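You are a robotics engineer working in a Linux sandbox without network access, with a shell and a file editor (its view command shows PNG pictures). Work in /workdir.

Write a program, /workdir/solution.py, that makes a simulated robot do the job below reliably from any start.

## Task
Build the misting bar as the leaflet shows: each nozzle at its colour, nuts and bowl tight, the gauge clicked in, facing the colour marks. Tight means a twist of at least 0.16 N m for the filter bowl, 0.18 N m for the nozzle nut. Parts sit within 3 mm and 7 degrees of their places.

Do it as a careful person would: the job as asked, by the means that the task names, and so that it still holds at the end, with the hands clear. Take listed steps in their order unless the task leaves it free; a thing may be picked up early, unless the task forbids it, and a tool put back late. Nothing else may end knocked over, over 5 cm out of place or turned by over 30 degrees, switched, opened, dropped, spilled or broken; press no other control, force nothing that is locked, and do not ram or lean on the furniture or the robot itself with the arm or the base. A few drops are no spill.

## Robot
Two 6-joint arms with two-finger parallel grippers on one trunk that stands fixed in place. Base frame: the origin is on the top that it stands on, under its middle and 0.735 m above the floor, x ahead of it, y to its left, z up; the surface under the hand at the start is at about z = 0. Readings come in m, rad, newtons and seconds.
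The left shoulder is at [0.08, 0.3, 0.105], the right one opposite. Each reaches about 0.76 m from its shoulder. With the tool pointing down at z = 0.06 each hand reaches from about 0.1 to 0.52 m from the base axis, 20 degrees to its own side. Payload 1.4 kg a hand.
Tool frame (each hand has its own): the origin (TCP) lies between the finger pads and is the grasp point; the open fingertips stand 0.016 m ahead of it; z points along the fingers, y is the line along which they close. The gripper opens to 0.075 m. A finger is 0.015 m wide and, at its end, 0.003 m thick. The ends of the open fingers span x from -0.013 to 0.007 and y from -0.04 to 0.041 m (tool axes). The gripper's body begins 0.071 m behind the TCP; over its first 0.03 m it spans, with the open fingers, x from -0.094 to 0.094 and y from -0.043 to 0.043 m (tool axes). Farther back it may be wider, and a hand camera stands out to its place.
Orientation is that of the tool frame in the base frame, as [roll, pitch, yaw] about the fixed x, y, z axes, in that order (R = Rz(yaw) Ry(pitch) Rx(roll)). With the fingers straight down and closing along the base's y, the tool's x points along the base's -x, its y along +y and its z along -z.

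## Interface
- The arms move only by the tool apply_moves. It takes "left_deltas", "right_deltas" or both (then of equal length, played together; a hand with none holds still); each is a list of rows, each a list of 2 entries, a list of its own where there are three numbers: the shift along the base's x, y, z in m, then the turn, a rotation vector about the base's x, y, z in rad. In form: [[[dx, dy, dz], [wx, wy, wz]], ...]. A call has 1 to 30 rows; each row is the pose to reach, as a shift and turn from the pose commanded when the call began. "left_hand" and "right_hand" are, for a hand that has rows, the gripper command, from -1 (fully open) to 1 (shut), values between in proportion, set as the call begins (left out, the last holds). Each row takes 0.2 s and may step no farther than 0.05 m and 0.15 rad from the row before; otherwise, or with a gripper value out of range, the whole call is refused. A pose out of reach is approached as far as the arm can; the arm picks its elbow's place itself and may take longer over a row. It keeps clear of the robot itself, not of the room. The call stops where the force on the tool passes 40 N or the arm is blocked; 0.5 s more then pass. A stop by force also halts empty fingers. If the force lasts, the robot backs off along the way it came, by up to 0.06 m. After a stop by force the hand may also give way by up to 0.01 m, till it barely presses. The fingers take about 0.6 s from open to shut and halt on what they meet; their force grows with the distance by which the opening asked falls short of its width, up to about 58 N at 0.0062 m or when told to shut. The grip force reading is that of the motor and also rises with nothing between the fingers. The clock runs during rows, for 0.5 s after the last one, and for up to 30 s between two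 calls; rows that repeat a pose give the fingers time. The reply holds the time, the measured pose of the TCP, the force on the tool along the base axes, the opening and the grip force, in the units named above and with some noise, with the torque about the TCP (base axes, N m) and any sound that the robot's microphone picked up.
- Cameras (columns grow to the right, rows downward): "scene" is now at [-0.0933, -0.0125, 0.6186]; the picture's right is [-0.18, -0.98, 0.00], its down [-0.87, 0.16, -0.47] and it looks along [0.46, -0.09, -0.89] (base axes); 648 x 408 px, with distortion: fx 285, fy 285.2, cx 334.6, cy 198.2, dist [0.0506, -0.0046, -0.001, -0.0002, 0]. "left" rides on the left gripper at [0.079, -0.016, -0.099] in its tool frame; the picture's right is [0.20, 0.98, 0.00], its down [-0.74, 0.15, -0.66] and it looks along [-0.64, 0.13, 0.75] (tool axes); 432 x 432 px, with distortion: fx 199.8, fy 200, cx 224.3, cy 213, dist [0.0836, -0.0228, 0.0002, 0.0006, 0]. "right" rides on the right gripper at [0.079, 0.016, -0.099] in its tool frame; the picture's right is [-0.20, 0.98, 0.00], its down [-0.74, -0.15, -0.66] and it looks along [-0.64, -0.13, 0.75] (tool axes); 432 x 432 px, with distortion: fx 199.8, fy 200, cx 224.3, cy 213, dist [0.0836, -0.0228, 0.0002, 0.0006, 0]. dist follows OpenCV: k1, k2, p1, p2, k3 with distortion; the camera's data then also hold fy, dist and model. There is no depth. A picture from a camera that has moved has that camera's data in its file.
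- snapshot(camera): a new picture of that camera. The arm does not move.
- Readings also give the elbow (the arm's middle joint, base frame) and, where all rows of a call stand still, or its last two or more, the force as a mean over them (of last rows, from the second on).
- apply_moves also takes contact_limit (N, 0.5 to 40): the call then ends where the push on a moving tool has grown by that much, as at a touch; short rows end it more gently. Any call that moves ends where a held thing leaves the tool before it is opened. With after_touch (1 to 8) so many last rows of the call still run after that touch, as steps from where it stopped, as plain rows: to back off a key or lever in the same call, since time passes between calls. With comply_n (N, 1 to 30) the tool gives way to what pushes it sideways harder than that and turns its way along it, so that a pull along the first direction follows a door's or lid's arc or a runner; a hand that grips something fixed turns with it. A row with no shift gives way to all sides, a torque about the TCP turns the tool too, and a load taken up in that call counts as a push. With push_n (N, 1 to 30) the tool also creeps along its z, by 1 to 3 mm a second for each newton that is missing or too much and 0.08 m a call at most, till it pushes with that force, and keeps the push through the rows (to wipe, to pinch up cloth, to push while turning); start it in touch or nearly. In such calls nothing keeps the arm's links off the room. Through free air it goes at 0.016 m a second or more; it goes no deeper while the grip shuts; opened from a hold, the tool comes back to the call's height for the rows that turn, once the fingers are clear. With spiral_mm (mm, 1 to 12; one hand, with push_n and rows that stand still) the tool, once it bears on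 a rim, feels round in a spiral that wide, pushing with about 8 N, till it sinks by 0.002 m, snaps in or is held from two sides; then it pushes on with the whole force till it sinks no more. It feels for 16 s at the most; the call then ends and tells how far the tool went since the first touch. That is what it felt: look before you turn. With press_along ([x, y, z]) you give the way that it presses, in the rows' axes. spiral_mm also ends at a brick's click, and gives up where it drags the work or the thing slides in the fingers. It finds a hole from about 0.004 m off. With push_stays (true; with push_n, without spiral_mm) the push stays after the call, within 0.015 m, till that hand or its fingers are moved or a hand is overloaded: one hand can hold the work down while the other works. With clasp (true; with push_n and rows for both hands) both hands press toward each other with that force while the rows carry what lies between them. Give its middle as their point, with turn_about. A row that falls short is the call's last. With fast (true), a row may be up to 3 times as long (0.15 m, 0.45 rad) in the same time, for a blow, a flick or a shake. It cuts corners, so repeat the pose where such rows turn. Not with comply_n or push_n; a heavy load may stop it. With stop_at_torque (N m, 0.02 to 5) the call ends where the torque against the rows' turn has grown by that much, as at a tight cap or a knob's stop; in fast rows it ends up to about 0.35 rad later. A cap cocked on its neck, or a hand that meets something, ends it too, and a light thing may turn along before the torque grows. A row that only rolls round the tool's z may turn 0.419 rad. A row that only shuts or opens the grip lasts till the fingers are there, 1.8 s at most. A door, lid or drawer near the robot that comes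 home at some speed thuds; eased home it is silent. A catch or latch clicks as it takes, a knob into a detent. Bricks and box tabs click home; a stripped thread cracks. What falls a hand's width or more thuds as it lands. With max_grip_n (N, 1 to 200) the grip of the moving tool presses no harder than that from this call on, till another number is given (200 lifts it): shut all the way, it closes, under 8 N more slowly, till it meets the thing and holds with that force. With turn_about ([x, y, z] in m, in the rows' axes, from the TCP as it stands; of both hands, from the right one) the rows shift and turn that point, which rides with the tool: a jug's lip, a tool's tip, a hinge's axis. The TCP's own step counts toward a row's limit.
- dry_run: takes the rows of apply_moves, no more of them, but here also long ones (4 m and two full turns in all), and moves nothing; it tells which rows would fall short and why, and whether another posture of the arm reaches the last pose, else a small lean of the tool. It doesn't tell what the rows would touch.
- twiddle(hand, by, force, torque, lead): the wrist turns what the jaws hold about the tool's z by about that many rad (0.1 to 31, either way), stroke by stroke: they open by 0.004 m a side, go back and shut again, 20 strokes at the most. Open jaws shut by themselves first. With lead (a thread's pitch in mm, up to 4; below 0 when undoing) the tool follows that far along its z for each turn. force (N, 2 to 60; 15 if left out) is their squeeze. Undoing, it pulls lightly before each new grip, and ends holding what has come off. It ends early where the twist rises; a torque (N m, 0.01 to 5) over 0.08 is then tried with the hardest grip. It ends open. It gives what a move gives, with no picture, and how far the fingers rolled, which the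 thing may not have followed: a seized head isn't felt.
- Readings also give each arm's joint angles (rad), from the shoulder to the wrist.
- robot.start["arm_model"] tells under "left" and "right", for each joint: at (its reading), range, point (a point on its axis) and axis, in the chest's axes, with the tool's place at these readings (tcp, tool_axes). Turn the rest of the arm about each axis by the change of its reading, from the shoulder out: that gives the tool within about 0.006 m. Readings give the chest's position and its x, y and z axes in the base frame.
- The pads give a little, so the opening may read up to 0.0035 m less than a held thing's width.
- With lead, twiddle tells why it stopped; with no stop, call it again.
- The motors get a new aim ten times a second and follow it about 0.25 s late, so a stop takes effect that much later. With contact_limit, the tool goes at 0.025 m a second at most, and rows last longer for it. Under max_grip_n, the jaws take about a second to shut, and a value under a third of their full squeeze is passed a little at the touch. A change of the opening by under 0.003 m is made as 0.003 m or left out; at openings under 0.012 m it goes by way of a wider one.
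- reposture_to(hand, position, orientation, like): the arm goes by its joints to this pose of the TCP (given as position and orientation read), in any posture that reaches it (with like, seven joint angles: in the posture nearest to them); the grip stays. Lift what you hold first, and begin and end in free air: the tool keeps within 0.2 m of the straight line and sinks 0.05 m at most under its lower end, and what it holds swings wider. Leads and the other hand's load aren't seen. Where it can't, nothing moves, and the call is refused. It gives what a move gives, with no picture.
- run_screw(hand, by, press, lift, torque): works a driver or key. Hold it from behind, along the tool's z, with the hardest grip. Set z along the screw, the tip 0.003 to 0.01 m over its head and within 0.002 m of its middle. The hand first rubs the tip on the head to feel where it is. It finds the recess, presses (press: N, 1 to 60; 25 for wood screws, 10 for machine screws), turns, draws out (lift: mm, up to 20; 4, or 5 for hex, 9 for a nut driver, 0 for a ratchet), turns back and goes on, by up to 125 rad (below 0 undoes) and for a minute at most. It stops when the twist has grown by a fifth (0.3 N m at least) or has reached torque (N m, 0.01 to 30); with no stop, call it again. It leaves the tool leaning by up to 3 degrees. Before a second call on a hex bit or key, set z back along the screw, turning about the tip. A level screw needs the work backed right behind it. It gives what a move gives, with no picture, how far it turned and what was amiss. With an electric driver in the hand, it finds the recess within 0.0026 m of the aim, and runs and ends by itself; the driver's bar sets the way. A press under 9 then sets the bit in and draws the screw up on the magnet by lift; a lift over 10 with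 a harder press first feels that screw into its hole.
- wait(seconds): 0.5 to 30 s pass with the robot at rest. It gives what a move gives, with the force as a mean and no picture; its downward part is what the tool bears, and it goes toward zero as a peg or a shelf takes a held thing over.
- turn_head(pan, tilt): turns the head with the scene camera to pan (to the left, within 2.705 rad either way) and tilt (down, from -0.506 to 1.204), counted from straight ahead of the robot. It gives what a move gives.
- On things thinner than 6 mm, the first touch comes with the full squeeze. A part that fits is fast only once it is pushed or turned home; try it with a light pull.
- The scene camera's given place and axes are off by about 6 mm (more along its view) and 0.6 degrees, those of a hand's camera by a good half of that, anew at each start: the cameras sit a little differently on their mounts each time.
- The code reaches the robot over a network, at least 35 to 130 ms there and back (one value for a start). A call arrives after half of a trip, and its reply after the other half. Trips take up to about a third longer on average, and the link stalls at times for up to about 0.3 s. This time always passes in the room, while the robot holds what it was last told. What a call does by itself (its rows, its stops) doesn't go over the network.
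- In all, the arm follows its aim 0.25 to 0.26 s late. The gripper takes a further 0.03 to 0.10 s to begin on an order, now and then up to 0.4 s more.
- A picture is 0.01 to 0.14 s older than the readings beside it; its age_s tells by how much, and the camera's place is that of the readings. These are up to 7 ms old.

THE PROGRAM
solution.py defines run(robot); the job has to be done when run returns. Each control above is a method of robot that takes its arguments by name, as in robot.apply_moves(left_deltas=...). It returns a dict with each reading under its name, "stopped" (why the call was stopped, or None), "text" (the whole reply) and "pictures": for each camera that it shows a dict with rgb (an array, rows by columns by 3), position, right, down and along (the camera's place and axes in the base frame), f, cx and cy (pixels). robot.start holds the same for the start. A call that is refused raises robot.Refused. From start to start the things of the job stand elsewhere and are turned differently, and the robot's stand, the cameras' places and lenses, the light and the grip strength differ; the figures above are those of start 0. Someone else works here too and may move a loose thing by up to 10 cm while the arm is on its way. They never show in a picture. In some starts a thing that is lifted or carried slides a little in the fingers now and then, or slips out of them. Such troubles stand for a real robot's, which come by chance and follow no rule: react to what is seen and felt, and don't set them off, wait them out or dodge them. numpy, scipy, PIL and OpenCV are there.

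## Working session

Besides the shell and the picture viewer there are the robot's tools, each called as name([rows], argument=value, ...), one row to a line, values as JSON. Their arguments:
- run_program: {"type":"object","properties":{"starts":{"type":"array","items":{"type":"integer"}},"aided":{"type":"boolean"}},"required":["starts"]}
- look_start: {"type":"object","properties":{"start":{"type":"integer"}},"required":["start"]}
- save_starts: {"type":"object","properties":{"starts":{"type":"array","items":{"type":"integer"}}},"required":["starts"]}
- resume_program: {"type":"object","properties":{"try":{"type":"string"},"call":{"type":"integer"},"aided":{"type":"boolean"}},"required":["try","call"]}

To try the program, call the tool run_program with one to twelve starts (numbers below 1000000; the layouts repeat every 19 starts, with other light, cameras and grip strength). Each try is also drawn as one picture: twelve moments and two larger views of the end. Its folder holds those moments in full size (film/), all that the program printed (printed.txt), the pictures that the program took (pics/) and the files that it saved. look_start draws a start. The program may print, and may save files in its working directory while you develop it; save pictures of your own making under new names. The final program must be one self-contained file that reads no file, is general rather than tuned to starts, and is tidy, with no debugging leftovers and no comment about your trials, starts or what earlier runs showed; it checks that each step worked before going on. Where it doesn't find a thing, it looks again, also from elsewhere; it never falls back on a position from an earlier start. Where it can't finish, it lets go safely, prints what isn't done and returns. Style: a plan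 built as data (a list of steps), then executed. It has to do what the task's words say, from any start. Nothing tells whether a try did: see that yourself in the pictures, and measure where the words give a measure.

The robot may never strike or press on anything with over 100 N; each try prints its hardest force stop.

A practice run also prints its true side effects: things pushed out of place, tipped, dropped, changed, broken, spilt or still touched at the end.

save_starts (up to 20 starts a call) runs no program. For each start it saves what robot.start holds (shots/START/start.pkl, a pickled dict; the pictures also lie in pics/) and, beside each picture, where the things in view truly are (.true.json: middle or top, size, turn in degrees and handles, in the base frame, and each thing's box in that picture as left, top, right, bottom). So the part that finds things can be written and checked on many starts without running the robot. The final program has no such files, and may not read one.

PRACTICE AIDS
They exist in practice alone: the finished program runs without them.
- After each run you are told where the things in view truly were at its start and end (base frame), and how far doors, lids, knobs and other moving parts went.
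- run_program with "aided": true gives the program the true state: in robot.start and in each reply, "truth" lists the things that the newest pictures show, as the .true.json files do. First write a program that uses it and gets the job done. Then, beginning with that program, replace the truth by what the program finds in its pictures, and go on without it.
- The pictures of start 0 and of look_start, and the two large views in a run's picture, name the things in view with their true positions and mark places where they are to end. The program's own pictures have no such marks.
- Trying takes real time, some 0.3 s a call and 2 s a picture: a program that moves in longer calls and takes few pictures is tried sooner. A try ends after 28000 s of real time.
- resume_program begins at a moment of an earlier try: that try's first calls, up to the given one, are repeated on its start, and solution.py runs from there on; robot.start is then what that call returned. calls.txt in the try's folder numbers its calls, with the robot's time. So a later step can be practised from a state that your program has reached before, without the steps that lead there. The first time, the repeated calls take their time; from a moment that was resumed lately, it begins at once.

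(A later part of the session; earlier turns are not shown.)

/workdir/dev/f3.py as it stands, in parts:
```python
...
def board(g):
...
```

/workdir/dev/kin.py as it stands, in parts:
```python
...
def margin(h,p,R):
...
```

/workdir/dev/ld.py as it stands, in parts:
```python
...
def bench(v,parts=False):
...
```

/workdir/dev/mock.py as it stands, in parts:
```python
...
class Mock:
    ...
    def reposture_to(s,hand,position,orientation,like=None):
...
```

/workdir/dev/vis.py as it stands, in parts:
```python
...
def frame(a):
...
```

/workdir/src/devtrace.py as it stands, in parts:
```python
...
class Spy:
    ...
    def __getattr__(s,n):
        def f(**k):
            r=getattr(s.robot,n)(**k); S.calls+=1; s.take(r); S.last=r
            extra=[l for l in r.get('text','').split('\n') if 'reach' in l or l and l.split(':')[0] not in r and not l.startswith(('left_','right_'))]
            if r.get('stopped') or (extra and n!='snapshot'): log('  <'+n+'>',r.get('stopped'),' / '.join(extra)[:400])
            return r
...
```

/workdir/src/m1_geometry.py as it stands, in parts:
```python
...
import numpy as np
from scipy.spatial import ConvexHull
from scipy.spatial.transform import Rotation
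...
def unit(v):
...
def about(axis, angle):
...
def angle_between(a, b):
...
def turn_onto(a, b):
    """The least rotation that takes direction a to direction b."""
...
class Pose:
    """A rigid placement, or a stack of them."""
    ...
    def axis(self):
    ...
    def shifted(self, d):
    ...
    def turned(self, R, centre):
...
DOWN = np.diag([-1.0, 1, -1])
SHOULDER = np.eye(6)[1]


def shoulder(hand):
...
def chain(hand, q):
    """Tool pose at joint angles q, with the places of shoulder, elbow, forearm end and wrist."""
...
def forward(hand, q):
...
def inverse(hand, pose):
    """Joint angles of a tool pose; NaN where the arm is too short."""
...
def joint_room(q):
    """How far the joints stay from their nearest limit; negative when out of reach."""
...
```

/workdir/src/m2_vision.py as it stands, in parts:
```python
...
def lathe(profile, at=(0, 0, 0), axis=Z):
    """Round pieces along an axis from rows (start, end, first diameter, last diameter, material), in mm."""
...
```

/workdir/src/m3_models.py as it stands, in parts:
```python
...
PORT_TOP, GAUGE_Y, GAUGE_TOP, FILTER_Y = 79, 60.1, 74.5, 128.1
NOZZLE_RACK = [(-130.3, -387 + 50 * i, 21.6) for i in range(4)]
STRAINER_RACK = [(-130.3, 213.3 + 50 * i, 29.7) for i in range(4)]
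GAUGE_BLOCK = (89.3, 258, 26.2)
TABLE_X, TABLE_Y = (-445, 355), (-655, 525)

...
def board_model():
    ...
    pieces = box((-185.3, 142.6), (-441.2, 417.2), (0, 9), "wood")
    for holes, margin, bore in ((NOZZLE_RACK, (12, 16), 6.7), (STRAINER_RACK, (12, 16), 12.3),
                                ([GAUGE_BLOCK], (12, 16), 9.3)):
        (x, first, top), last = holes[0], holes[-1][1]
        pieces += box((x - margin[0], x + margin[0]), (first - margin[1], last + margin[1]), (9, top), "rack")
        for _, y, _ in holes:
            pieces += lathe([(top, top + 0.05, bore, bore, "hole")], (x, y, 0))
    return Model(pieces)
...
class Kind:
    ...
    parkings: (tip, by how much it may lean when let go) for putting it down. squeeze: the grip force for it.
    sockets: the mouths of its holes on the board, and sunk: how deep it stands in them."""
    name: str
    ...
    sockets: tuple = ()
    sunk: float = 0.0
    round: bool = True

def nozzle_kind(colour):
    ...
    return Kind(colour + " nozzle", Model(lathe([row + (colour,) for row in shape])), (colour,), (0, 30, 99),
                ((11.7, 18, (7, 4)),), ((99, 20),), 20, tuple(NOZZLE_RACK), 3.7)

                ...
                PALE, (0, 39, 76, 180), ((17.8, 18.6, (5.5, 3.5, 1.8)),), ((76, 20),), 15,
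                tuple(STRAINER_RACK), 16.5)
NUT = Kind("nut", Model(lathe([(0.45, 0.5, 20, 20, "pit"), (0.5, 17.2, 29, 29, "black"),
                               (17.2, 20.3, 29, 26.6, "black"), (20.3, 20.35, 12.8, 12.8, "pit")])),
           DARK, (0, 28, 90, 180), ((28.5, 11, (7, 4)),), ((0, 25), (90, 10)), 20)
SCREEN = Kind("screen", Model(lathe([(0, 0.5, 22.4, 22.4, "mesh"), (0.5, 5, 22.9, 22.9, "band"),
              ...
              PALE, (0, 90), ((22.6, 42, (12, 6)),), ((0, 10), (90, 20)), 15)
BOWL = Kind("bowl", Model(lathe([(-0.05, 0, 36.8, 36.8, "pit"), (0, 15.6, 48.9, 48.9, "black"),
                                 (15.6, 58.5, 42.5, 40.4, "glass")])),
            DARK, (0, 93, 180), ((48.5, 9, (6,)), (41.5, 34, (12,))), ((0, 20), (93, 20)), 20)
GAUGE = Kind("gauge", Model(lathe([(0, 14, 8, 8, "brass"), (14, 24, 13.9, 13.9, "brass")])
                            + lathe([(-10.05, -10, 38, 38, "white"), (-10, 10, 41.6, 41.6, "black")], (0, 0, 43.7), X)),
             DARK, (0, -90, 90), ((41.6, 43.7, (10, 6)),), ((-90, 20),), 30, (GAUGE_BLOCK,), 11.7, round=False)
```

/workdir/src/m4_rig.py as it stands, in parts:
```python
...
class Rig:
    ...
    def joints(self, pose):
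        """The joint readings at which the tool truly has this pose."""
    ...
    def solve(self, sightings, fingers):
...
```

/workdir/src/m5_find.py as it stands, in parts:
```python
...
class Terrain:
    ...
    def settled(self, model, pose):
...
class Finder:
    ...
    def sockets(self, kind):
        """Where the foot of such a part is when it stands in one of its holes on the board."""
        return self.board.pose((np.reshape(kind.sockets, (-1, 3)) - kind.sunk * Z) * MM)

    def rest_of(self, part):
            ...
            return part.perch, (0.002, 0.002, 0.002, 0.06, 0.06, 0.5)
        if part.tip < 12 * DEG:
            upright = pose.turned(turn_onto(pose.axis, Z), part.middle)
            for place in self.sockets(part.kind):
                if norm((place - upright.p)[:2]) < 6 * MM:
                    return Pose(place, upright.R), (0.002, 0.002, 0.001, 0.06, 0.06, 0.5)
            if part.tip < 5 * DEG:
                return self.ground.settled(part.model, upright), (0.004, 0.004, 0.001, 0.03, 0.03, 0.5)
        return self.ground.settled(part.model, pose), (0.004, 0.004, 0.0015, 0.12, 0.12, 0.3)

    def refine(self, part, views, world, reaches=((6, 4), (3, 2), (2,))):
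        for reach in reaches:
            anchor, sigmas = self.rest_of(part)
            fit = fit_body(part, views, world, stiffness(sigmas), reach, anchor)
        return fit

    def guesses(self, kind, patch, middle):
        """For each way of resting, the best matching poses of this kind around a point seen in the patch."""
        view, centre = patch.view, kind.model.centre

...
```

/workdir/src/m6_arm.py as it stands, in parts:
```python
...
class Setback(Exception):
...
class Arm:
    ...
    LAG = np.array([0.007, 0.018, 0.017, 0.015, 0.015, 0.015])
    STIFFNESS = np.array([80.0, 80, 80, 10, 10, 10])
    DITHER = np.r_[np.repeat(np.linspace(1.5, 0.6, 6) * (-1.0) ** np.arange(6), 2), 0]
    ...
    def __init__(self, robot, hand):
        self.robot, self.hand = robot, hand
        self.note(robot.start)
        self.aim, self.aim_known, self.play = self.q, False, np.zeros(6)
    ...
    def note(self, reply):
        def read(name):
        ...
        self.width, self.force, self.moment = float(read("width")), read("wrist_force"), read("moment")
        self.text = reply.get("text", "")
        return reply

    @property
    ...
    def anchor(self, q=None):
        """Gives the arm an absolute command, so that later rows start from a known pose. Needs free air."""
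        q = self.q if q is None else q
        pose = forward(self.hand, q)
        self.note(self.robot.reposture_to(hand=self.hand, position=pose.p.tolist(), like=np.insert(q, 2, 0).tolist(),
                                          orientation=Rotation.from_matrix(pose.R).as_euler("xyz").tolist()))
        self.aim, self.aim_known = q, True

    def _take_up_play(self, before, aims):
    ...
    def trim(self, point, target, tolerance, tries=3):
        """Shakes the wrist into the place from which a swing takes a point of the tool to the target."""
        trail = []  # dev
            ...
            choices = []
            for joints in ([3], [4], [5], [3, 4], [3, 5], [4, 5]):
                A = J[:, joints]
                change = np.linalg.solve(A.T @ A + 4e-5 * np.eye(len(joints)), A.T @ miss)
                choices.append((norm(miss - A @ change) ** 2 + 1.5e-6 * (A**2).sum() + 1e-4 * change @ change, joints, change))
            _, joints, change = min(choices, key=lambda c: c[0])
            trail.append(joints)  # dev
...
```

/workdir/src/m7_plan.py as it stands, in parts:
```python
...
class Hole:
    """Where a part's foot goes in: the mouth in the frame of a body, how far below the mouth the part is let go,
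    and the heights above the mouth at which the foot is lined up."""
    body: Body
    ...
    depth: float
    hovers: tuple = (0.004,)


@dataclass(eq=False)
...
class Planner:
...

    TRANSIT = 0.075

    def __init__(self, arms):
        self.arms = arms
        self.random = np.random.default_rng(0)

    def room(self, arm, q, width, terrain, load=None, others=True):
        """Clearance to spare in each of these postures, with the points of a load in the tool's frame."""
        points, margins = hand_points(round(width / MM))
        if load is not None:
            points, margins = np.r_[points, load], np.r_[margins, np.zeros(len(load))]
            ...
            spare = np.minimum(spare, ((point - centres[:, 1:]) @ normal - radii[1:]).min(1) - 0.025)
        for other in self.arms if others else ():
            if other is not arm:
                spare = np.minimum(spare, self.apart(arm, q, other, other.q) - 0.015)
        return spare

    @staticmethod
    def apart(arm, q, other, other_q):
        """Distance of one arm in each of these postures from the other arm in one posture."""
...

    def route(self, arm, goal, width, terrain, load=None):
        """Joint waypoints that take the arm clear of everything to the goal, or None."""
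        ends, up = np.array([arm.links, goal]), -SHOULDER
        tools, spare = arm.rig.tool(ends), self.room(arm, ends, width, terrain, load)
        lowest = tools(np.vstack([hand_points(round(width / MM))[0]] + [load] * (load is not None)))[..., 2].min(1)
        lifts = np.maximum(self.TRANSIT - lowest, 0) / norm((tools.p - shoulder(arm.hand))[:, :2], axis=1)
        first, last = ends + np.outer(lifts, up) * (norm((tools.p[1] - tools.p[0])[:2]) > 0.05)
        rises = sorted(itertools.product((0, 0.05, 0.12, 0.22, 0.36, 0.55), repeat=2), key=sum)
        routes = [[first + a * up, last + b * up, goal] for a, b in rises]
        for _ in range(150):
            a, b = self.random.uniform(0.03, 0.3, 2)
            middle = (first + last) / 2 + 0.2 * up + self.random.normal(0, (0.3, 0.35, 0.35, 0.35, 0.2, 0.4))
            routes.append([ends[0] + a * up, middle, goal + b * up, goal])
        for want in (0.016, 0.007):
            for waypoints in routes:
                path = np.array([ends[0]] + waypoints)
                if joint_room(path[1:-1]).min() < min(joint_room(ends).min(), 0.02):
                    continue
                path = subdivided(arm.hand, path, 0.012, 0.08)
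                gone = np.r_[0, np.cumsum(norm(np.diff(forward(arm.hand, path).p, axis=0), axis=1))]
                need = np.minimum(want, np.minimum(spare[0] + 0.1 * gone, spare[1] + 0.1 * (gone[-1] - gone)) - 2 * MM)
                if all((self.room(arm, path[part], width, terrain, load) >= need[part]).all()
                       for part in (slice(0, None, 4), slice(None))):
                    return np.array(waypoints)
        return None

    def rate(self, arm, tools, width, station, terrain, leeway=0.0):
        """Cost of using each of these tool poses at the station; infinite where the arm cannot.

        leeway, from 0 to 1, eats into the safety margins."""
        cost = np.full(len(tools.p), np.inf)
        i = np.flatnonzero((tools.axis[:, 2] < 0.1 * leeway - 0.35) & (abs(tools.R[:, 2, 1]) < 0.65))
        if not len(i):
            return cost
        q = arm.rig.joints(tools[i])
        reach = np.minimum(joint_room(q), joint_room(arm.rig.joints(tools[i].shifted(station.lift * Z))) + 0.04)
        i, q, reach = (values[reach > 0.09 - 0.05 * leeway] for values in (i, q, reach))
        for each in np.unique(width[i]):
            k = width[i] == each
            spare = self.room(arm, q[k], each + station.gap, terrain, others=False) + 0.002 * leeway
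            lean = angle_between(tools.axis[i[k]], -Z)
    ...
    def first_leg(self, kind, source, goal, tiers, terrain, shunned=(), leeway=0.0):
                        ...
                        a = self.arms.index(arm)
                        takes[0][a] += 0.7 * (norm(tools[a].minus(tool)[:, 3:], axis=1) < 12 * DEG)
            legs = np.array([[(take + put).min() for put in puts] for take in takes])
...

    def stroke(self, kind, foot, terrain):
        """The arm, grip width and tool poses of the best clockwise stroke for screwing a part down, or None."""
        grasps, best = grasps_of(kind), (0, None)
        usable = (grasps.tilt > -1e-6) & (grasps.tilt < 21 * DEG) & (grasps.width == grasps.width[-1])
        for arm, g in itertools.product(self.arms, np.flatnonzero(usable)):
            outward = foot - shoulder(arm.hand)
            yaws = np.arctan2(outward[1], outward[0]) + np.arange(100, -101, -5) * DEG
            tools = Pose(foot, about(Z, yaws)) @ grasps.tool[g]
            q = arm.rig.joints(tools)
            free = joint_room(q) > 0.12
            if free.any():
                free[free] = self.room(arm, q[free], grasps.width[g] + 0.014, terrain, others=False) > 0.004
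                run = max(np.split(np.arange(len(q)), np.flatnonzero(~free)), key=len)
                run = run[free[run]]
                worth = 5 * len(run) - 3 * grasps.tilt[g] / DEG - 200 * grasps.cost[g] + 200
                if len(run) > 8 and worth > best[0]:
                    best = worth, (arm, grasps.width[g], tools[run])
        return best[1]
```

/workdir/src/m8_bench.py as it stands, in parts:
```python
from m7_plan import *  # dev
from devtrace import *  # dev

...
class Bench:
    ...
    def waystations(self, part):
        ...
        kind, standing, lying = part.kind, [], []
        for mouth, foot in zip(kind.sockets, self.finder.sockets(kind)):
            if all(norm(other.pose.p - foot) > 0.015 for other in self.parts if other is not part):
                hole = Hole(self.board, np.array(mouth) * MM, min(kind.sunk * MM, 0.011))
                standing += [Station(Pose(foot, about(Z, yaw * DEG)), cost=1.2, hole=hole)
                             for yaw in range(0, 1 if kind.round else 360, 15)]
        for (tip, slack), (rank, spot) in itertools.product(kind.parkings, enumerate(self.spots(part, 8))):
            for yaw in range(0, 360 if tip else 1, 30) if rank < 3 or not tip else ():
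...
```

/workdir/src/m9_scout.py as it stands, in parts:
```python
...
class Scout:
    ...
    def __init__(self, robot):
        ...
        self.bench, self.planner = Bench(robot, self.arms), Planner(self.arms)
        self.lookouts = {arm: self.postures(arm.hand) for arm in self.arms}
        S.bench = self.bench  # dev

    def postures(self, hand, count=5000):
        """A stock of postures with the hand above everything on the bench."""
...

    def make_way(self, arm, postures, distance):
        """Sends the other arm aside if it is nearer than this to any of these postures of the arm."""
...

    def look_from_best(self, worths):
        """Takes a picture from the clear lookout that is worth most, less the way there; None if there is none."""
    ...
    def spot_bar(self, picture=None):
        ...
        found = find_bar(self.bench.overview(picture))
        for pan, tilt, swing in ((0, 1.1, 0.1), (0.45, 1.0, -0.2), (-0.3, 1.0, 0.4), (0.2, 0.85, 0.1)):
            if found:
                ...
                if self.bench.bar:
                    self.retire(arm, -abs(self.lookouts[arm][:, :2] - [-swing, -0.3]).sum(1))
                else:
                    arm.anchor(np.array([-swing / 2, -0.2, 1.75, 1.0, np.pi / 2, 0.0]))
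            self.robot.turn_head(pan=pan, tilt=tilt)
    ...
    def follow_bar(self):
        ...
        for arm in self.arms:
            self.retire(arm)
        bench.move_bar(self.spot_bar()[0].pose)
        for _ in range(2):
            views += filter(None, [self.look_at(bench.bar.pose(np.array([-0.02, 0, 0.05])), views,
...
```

View /workdir/pics/v2.png

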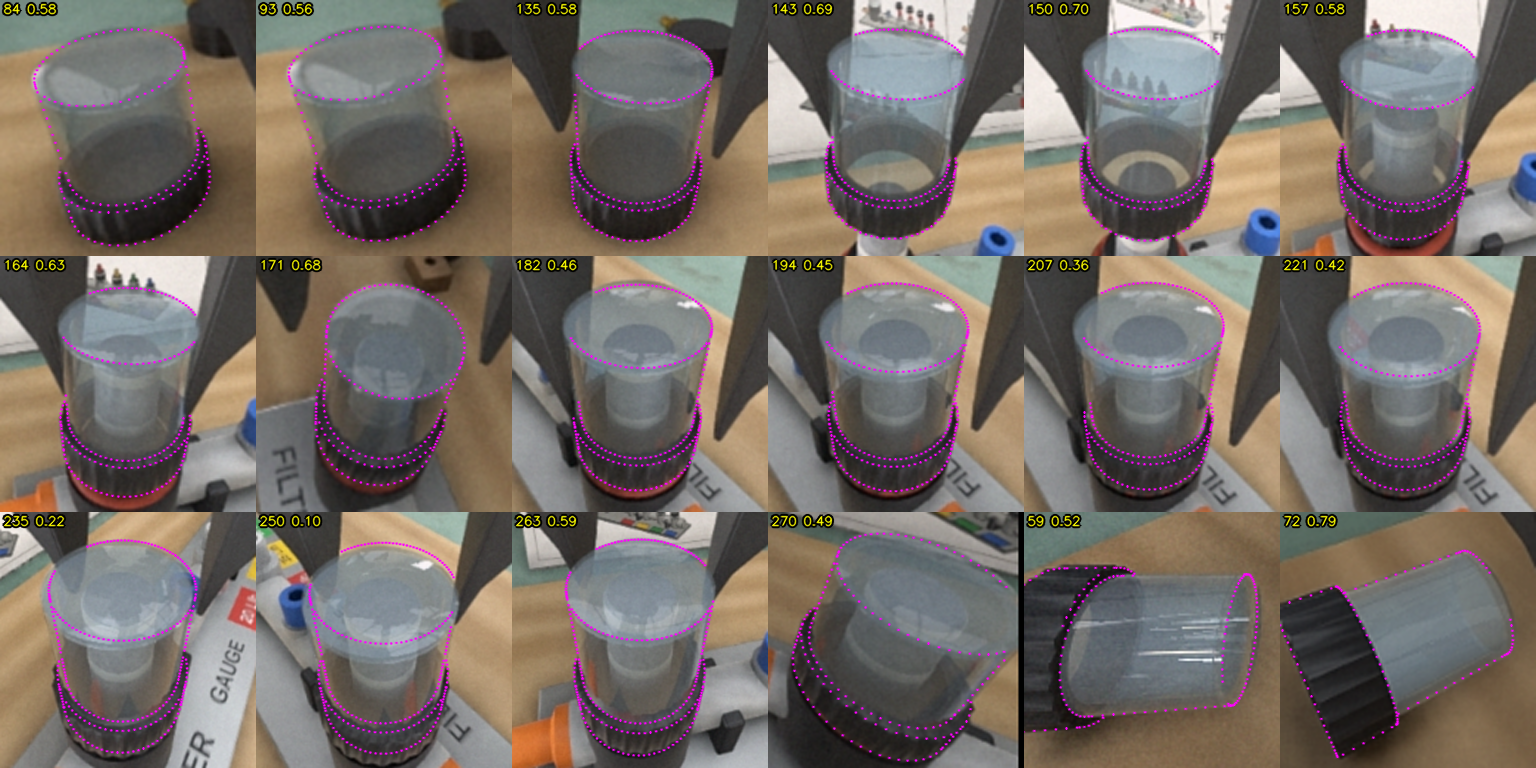

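```bash
cd /workdir; python3 - <<'E'
import sys; sys.path.insert(0,'dev'); from ed import sub
# ---- models
sub('m3','''NOZZLE_RACK = [(-130.3, -387 + 50 * i, 21.6) for i in range(4)]
STRAINER_RACK = [(-130.3, 213.3 + 50 * i, 29.7) for i in range(4)]
GAUGE_BLOCK = (89.3, 258, 26.2)
''','''NOZZLE_RACK = [(-130.3, -387 + 50 * i, 21.6, 6.7) for i in range(4)]  # x, y, z and width of each hole's mouth
STRAINER_RACK = [(-130.3, 213.3 + 50 * i, 29.7, 12.3) for i in range(4)]
GAUGE_BLOCK = [(89.3, 258, 26.2, 9.3)]
''')
sub('m3','''    for holes, margin, bore in ((NOZZLE_RACK, (12, 16), 6.7), (STRAINER_RACK, (12, 16), 12.3),
                                ([GAUGE_BLOCK], (12, 16), 9.3)):
        (x, first, top), last = holes[0], holes[-1][1]
        pieces += box((x - margin[0], x + margin[0]), (first - margin[1], last + margin[1]), (9, top), "rack")
        for _, y, _ in holes:
''','''    for holes in (NOZZLE_RACK, STRAINER_RACK, GAUGE_BLOCK):
        (x, first, top, _), last = holes[0], holes[-1][1]
        pieces += box((x - 12, x + 12), (first - 16, last + 16), (9, top), "rack")
        for _, y, _, bore in holes:
''')
sub('m3','''    sockets: the mouths of its holes on the board, and sunk: how deep it stands in them."""''','''    sockets: the holes on the board that it can stand in. stem: length and width of what goes into them.
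    turning: width, level of the fingertips and grip force for screwing it down."""''')
sub('m3','''    sunk: float = 0.0
    round''','''    stem: tuple = (0, 0)
    turning: tuple = None
    round''')
sub('m3','''((11.7, 18, (7, 4)),), ((99, 20),), 20, tuple(NOZZLE_RACK), 3.7)''','''((11.7, 18, (7, 4)),), ((99, 20),), 20, tuple(NOZZLE_RACK + STRAINER_RACK), (3.7, 4.8))''')
sub('m3','''tuple(STRAINER_RACK), 16.5)''','''tuple(STRAINER_RACK), (16.5, 10.3))''')
sub('m3','''((0, 25), (90, 10)), 20)''','''((0, 25), (90, 10)), 20, turning=(28.5, 5, 25))''')
sub('m3','''(0, 15.6, 48.9, 48.9, "black"),
                                 (15.6, 58.5, 42.5, 40.4, "glass")])),
            DARK, (0, 93, 180), ((48.5, 9, (6,)), (41.5, 34, (12,))), ((0, 20), (93, 20)), 20)''','''(0, 16, 48.5, 48.5, "black"),
                                 (16, 57, 42.5, 42.5, "glass")])),
            DARK, (0, 93, 180), ((48.5, 9, (6,)), (42, 34, (12,))), ((0, 20), (93, 20)), 20, turning=(42, 32, 20))''')
sub('m3','''lathe([(0, 14, 8, 8, "brass"), (14, 24, 13.9, 13.9, "brass")])
                            + lathe([(-10.05, -10, 38, 38, "white"), (-10, 10, 41.6, 41.6, "black")], (0, 0, 43.7), X)),
             DARK, (0, -90, 90), ((41.6, 43.7, (10, 6)),), ((-90, 20),), 30, (GAUGE_BLOCK,), 11.7, round=False)''','''lathe([(0, 12, 7.7, 7.7, "brass"), (12, 24, 13.6, 13.6, "brass")])
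                            + lathe([(-10.35, -10.3, 38, 38, "white"), (-10.3, 10.3, 42, 42, "black")], (0, 0, 44), X)),
             DARK, (0, -90, 90), ((42, 44, (10, 6)),), ((-90, 20),), 30, tuple(GAUGE_BLOCK + STRAINER_RACK), (12, 7.7),
             round=False)''')
# ---- finder
sub('m5','''        return self.board.pose((np.reshape(kind.sockets, (-1, 3)) - kind.sunk * Z) * MM)''','''        return self.board.pose((np.reshape(kind.sockets, (-1, 4))[:, :3] - kind.stem[0] * Z) * MM)''')
sub('m5','''        if part.tip < 12 * DEG:
            upright = pose.turned(turn_onto(pose.axis, Z), part.middle)
            for place in self.sockets(part.kind):
                if norm((place - upright.p)[:2]) < 6 * MM:
                    return Pose(place, upright.R), (0.002, 0.002, 0.001, 0.06, 0.06, 0.5)
            if part.tip < 5 * DEG:
                return self.ground.settled(part.model, upright), (0.004, 0.004, 0.001, 0.03, 0.03, 0.5)
        return self.ground.settled(part.model, pose), (0.004, 0.004, 0.0015, 0.12, 0.12, 0.3)
''','''        upright = pose.turned(turn_onto(pose.axis, Z), part.middle)
        for place, (*_, bore) in zip(self.sockets(part.kind), part.kind.sockets):
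            loose = bore - part.kind.stem[1] > 3
            if part.tip < (24 if loose else 12) * DEG and min(norm((place - p)[:2]) for p in (upright.p, pose.p)) < 6 * MM:
                lean = 0.06 if part.kind.round or not loose else 0.2
                return Pose(place, upright.R), (0.002, 0.002, 0.001, lean, lean, 0.5)
        if part.tip < 5 * DEG:
            return self.ground.settled(part.model, upright), (0.004, 0.004, 0.001, 0.03, 0.03, 0.5)
        lying = min((about(Y, tip * DEG)[2] for tip in part.kind.rests), key=lambda up: abs(up[2] - pose.axis[2])
                    - (not part.kind.round) * up @ pose.R[2])
        if part.kind.round:
            lying = np.r_[unit(pose.R[2, :2]) * abs(lying[0]), lying[2]]
        if angle_between(lying, pose.R[2]) < 12 * DEG:
            pose = pose.turned(turn_onto(pose.R @ lying, Z), part.middle)
            return self.ground.settled(part.model, pose), (0.004, 0.004, 0.0012, 0.05, 0.05, 0.3)
        return self.ground.settled(part.model, pose), (0.004, 0.004, 0.0015, 0.12, 0.12, 0.3)
''')
# ---- arm
sub('m6','''        self.text = reply.get("text", "")
''','''        self.text = reply.get("text", "")
        self.clicked |= "click" in self.text.lower()
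''')
sub('m6','''        self.robot, self.hand = robot, hand
        self.note''','''        self.robot, self.hand, self.clicked = robot, hand, False
        self.note''')
sub('m6','''        q = self.q if q is None else q
        pose = forward(self.hand, q)
        self.note(self.robot.reposture_to(hand=self.hand, position=pose.p.tolist(), like=np.insert(q, 2, 0).tolist(),
                                          orientation=Rotation.from_matrix(pose.R).as_euler("xyz").tolist()))
        self.aim, self.aim_known = q, True
''','''        q = np.clip(self.q if q is None else q, LIMITS[:, 0] + 0.01, LIMITS[:, 1] - 0.01)
        pose = forward(self.hand, q)
        try:
            self.note(self.robot.reposture_to(hand=self.hand, position=pose.p.tolist(), like=np.insert(q, 2, 0).tolist(),
                                              orientation=Rotation.from_matrix(pose.R).as_euler("xyz").tolist()))
            self.aim, self.aim_known = q, True
        except self.robot.Refused as refusal:
            print(f"the {self.hand} arm keeps its last command: {refusal}")
''')
sub('m6','''            for joints in ([3], [4], [5], [3, 4], [3, 5], [4, 5]):
                A = J[:, joints]
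                change = np.linalg.solve(A.T @ A + 4e-5 * np.eye(len(joints)), A.T @ miss)
                choices.append((norm(miss - A @ change) ** 2 + 1.5e-6 * (A**2).sum() + 1e-4 * change @ change, joints, change))
''','''            for joints in map(list, itertools.chain(*(itertools.combinations((0, 2, 3, 4, 5), n) for n in (1, 2)))):
                A = J[:, joints]
                change = np.linalg.solve(A.T @ A + 4e-5 * np.eye(len(joints)), A.T @ miss)
                scatter = ((A * self.SCATTER[joints]) ** 2).sum()
                choices.append((norm(miss - A @ change) ** 2 + scatter + 1e-4 * change @ change, joints, change))
''')
sub('m6','''    STIFFNESS =''','''    SCATTER = np.array([0.002, 0.002, 0.002, 0.0012, 0.0012, 0.0012])
    STIFFNESS =''')
sub('m6','"""Shakes the wrist into the place','"""Shakes a joint or two into the place')
# ---- planner
s=open('src/m7_plan.py').read()
a=s.index('    def route('); b=s.index('    def rate(')
s=s[:a]+'''    def route(self, arm, goal, width, terrain, load=None):
        """Joint waypoints that take the arm clear of everything to the goal, or None."""
        ends = np.array([arm.links, goal])
        tools, spare = arm.rig.tool(ends), self.room(arm, ends, width, terrain, load)
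        tips = np.vstack([hand_points(round(width / MM))[0][::3]] + [load] * (load is not None))
        lowest = tools(tips)[..., 2].min(1)

        def clear(q, want):
            poses = arm.rig.tool(q)
            away = poses.p[:, None] - tools.p
            floor = np.minimum((lowest - 0.01 + np.maximum(norm(away[..., :2], axis=-1) - 0.025, 0)).min(1), self.TRANSIT)
            need = np.minimum((spare - 2 * MM + 0.1 * norm(away, axis=-1)).min(1), want)
            return (poses(tips)[..., 2].min(1) >= floor) & (self.room(arm, q, width, terrain, load) >= need)

        def passable(a, b, want):
            path = subdivided(arm.hand, np.array([a, b]), 0.012, 0.08)
            return clear(path[::4], want).all() and clear(path, want).all()

        lifts = [ends - SHOULDER * angle for angle in (0.07, 0.15, 0.26, 0.42)]
        lifts += [arm.rig.joints(tools.shifted(rise * Z)) for rise in (0.02, 0.045, 0.08, 0.13)]
        stock = self.lookouts[arm]
        detours = stock[np.argsort(norm((stock[:, None] - ends) * self.EFFORT, axis=-1).sum(1))[:400:6]]
        for want, extra in itertools.product((0.016, 0.007), ([], [detours, HOMES])):
            nodes = np.vstack(lifts + extra)
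            nodes = nodes[joint_room(nodes) >= min(joint_room(ends).min(), 0.02)]
            nodes = np.vstack([ends, nodes[clear(nodes, want)] if len(nodes) else nodes])
            costs, checked = norm((nodes[:, None] - nodes) * self.EFFORT, axis=-1) + 0.05, set()
            for _ in range(400):
                before = dijkstra(costs, indices=1, return_predecessors=True)[1]
                if before[0] < 0:
                    break
                way = [0]
                while way[-1] != 1:
                    way.append(before[way[-1]])
                for leg in sorted(set(zip(way, way[1:])) - checked, key=min):
                    checked.add(leg)
                    if not passable(*nodes[list(leg)], want):
                        costs[leg] = costs[leg[::-1]] = 0
                        break
                else:
                    return nodes[way[1:]]
        return None

'''+s[b:]
open('src/m7_plan.py','w').write(s)
sub('m1','from scipy.spatial import ConvexHull','from scipy.sparse.csgraph import dijkstra\nfrom scipy.spatial import ConvexHull')
sub('m1','''SHOULDER = np.eye(6)[1]
''','''SHOULDER = np.eye(6)[1]
HOMES = np.array([[swing, 0, 0.6, 1.0, np.pi / 2, 0] for swing in (0.1, -0.25, -0.6, 0.4)])
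''')
sub('m7','''    TRANSIT = 0.075

    def __init__(self, arms):
        self.arms = arms
        self.random = np.random.default_rng(0)

''','''    TRANSIT, APART = 0.075, 0.05
    EFFORT = np.array([1.5, 1.5, 1.2, 0.8, 0.8, 0.6])

    def __init__(self, arms):
        self.arms = arms
        self.lookouts = {arm: self.postures(arm.hand) for arm in arms}

    @staticmethod
    def postures(hand, count=5000):
        """A stock of postures with the hand above everything on the bench."""
        swing, reach, height, tilt, lean, roll = np.random.default_rng(0).uniform(
            (-1.5, 0.1, 0.11, -0.3, -0.4, -1.9), (1.6, 0.56, 0.24, 0.9, 0.4, 1.9), (count, 6)).T
        facing = about(Z, SIDE[hand] * swing)
        place = shoulder(hand) * [1, 1, 0] + facing[:, :, 0] * reach[:, None] + np.outer(height, Z)
        q = inverse(hand, Pose(place, facing @ about(Y, -tilt) @ about(X, lean) @ about(Z, roll) @ DOWN))
        return q[joint_room(q) > 0.12]

    def other(self, arm):
        return self.arms[arm is self.arms[0]]

''')
sub('m7','''    def room(self, arm, q, width, terrain, load=None, others=True):
        """Clearance to spare in each of these postures, with the points of a load in the tool's frame."""''','''    def room(self, arm, q, width, terrain, load=None, others=True):
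        """Clearance to spare in each of these postures, with the points of a load in the tool's frame.

        others: whether the other arm counts where it is now, rather than out of the way."""''')
sub('m7','''        for other in self.arms if others else ():
            if other is not arm:
                spare = np.minimum(spare, self.apart(arm, q, other, other.q) - 0.015)
        return spare
''','''        other = self.other(arm)
        return np.minimum(spare, self.apart(arm, q, other, other.q if others else HOMES[0]) - self.APART + 0.01)
''')
sub('m7','''    and the heights above the mouth at which the foot is lined up."""''','''    the heights above the mouth at which the foot is lined up, and how far off the middle it may be."""''')
sub('m7','''    hovers: tuple = (0.004,)
''','''    hovers: tuple = (0.004,)
    play: float = 0.0008
''')
sub('m7','+= 0.7 * (norm(tools','+= 1.5 * (norm(tools')
s=open('src/m7_plan.py').read()
a=s.index('    def stroke(')
s=s[:a]+'''    def stroke(self, kind, foot, terrain):
        """The arm and tool poses of the best clockwise stroke for screwing a part down, or None."""
        (width, level, _), best = kind.turning, (0, None)
        for arm, tilt in itertools.product(self.arms, (0, 5, 10, 15, 20)):
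            outward = foot - shoulder(arm.hand)
            yaws = np.arctan2(outward[1], outward[0]) + np.arange(100, -101, -5) * DEG
            R = about(Y, -tilt * DEG) @ DOWN
            tools = Pose(foot, about(Z, yaws)) @ Pose((level + 6) * MM * Z + R @ np.array([-1, 0, -10]) * MM, R)
            q = arm.rig.joints(tools)
            free = joint_room(q) > 0.12
            if free.any():
                free[free] = self.room(arm, q[free], (width + 14) * MM, terrain, others=False) > 0.004
                run = max(np.split(np.arange(len(q)), np.flatnonzero(~free)), key=len)
                run = run[free[run]]
                if len(run) > 8 and 5 * len(run) - 3 * tilt + 100 > best[0]:
                    best = 5 * len(run) - 3 * tilt + 100, (arm, tools[run])
        return best[1]
'''
open('src/m7_plan.py','w').write(s)
# ---- bench
sub('m8','''        for mouth, foot in zip(kind.sockets, self.finder.sockets(kind)):
            if all(norm(other.pose.p - foot) > 0.015 for other in self.parts if other is not part):
                hole = Hole(self.board, np.array(mouth) * MM, min(kind.sunk * MM, 0.011))
                standing += [Station(Pose(foot, about(Z, yaw * DEG)), cost=1.2, hole=hole)
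                             for yaw in range(0, 1 if kind.round else 360, 15)]
''','''        for (*mouth, bore), foot in zip(kind.sockets, self.finder.sockets(kind)):
            if all(norm((other.middle - foot)[:2]) > 0.02 for other in self.parts if other is not part):
                play = min((bore - kind.stem[1]) / 2, 2.2)
                hole = Hole(self.board, np.array(mouth) * MM, min(kind.stem[0], 11) * MM, play=play * MM)
                slack, cost = (0, 1.6) if play < 1.5 else (15 if kind.round else 10, 0.9)
                standing += [Station(Pose(foot, about(Z, yaw * DEG)), slack=slack * DEG, tilt=50 * DEG, cost=cost, hole=hole)
                             for yaw in range(0, 1 if kind.round else 360, 15)]
''')
# ---- scout
s=open('src/m9_scout.py').read()
a=s.index('    def postures('); b=s.index('    @staticmethod\n    def load(')
s=s[:a]+s[b:]
s=s.replace("self.lookouts = {arm: self.postures(arm.hand) for arm in self.arms}","self.lookouts = self.planner.lookouts")
a=s.index('    def make_way('); b=s.index('    def look_from_best(')
s=s[:a]+'''    def go(self, arm, goal, width=None):
        """Takes the arm to these joint angles by a clear way. Returns whether there was one."""
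        if not arm.aim_known:
            arm.anchor()
        route = self.planner.route(arm, goal, max(width or 0, arm.width), self.bench.terrain(), self.load(arm))
        if route is not None:
            self.check(arm, arm.follow(route, 0.9, width=width))
        return route is not None

    def retire(self, arm, postures=()):
        """Raises the arm out of the way, and most of all out of the way of these postures of the other arm."""
        other = self.planner.other(arm)
        apart = np.min([self.planner.apart(arm, HOMES, other, q) for q in [other.q, *postures]], 0)
        room = self.planner.room(arm, HOMES, arm.width, self.bench.terrain(), self.load(arm))
        order = np.argsort(-np.minimum(apart, 0.1), kind="stable")
        for home in HOMES[order[room[order] > 0.007]]:
            if abs(arm.q - home).max() < 0.05 or self.go(arm, home):
                return
        raise Setback(f"the {arm.hand} arm cannot get out of the way")

    def make_way(self, arm, postures, distance=0.08):
        """Sends the other arm aside if it is nearer than this to any of these postures of the arm."""
        other = self.planner.other(arm)
        if self.planner.apart(arm, postures, other, other.q).min() < distance:
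            self.retire(other, postures)

    def travel(self, arm, goal, width=None):
        """Takes the arm to these joint angles, after sending the other arm aside if need be."""
        for distance in (0.08, np.inf):
            self.make_way(arm, np.linspace(arm.q, goal, 7), distance)
            if self.go(arm, goal, width):
                return
        raise Setback(f"no clear way for the {arm.hand} arm")

'''+s[b:]
s=s.replace('''        for pan, tilt, swing in ((0, 1.1, 0.1), (0.45, 1.0, -0.2), (-0.3, 1.0, 0.4), (0.2, 0.85, 0.1)):''','''        for pan, tilt in ((0, 1.1), (0.45, 1.0), (-0.3, 1.0), (0.2, 0.85)):''')
s=s.replace('''                    self.retire(arm, -abs(self.lookouts[arm][:, :2] - [-swing, -0.3]).sum(1))
                else:
                    arm.anchor(np.array([-swing / 2, -0.2, 1.75, 1.0, np.pi / 2, 0.0]))''','''                    self.retire(arm)
                else:
                    arm.anchor(HOMES[0])''')
open('src/m9_scout.py','w').write(s)
# ---- spy
sub('devtrace','''            extra=[l for l in r.get('text','').split('\\n') if 'reach' in l or l and l.split(':')[0] not in r and not l.startswith(('left_','right_'))]''','''            extra=[l for l in r.get('text','').split('\\n') if 'reach' in l or l and l.split(':')[0] not in s.start and not l.startswith(('left_','right_'))]+[f'KEY {k}={r[k]}' for k in r if k not in s.start and k!='truth' and not k.startswith(('left_','right_'))]''')
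E
grep -n "sunk\|\.sockets\|planner.random" src/*.py dev/p1.py; cat runs/012_start0/calls.txt | sed -n '80,150p' | cut -c1-150
```

```text
src/m5_find.py:196:        return self.board.pose((np.reshape(kind.sockets, (-1, 4))[:, :3] - kind.stem[0] * Z) * MM)
src/m5_find.py:204:        for place, (*_, bore) in zip(self.sockets(part.kind), part.kind.sockets):
src/m5_find.py:240:        for socket in self.sockets(kind):
src/m8_bench.py:237:        for (*mouth, bore), foot in zip(kind.sockets, self.finder.sockets(kind)):
src/ma_hands.py:209:            sunk = hole.depth + 0.001 - arm.sink(arm.in_hand.p, mouth[2] - hole.depth - 0.001)
src/ma_hands.py:210:            log("  tap", tap, "sunk", mm(sunk), mm(arm.tool(arm.in_hand.p) - mouth), "bearing %.1f" % arm.bearing)  # dev
src/ma_hands.py:212:            if sunk > needed:
80 196.9 s apply_moves
81 197.8 s apply_moves
82 198.8 s apply_moves
83 198.9 s snapshot
84 200.2 s apply_moves
85 201.2 s apply_moves
86 201.3 s snapshot
87 202.3 s apply_moves
88 202.3 s snapshot
89 203.3 s apply_moves
90 203.4 s snapshot
91 204.4 s apply_moves
92 204.5 s snapshot
93 205.5 s apply_moves
94 205.6 s snapshot
95 206.6 s apply_moves
96 206.6 s snapshot
97 207.6 s apply_moves
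98 207.7 s snapshot
99 208.7 s apply_moves
100 208.8 s snapshot
101 209.8 s apply_moves
102 211.0 s apply_moves
103 212.7 s apply_moves
104 212.8 s snapshot
105 215.5 s apply_moves
106 215.6 s snapshot
107 220.7 s apply_moves
108 225.5 s apply_moves
109 225.6 s snapshot
110 227.7 s apply_moves
111 227.8 s snapshot
112 231.1 s apply_moves
113 234.3 s apply_moves
114 235.4 s apply_moves
115 236.4 s apply_moves
116 237.8 s apply_moves
117 239.4 s apply_moves
118 239.4 s snapshot
119 245.9 s apply_moves
120 246.0 s snapshot
121 247.6 s apply_moves
122 248.3 s apply_moves
123 248.4 s snapshot
124 251.9 s apply_moves
125 252.0 s snapshot
126 255.6 s apply_moves
127 258.8 s apply_moves
128 258.8 s snapshot
129 262.4 s apply_moves
130 265.6 s apply_moves
131 265.7 s snapshot
132 267.4 s apply_moves
133 268.8 s apply_moves
134 269.1 s snapshot
135 271.4 s apply_moves
136 272.2 s apply_moves
137 272.3 s snapshot
138 275.8 s apply_moves
139 279.0 s apply_moves
140 280.0 s apply_moves
141 280.8 s apply_moves
142 280.8 s snapshot
143 284.4 s apply_moves
144 287.6 s apply_moves
145 290.8 s apply_moves
146 290.8 s snapshot
147 294.4 s apply_moves
148 294.5 s snapshot
149 296.2 s apply_moves
150 297.6 s apply_moves
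```

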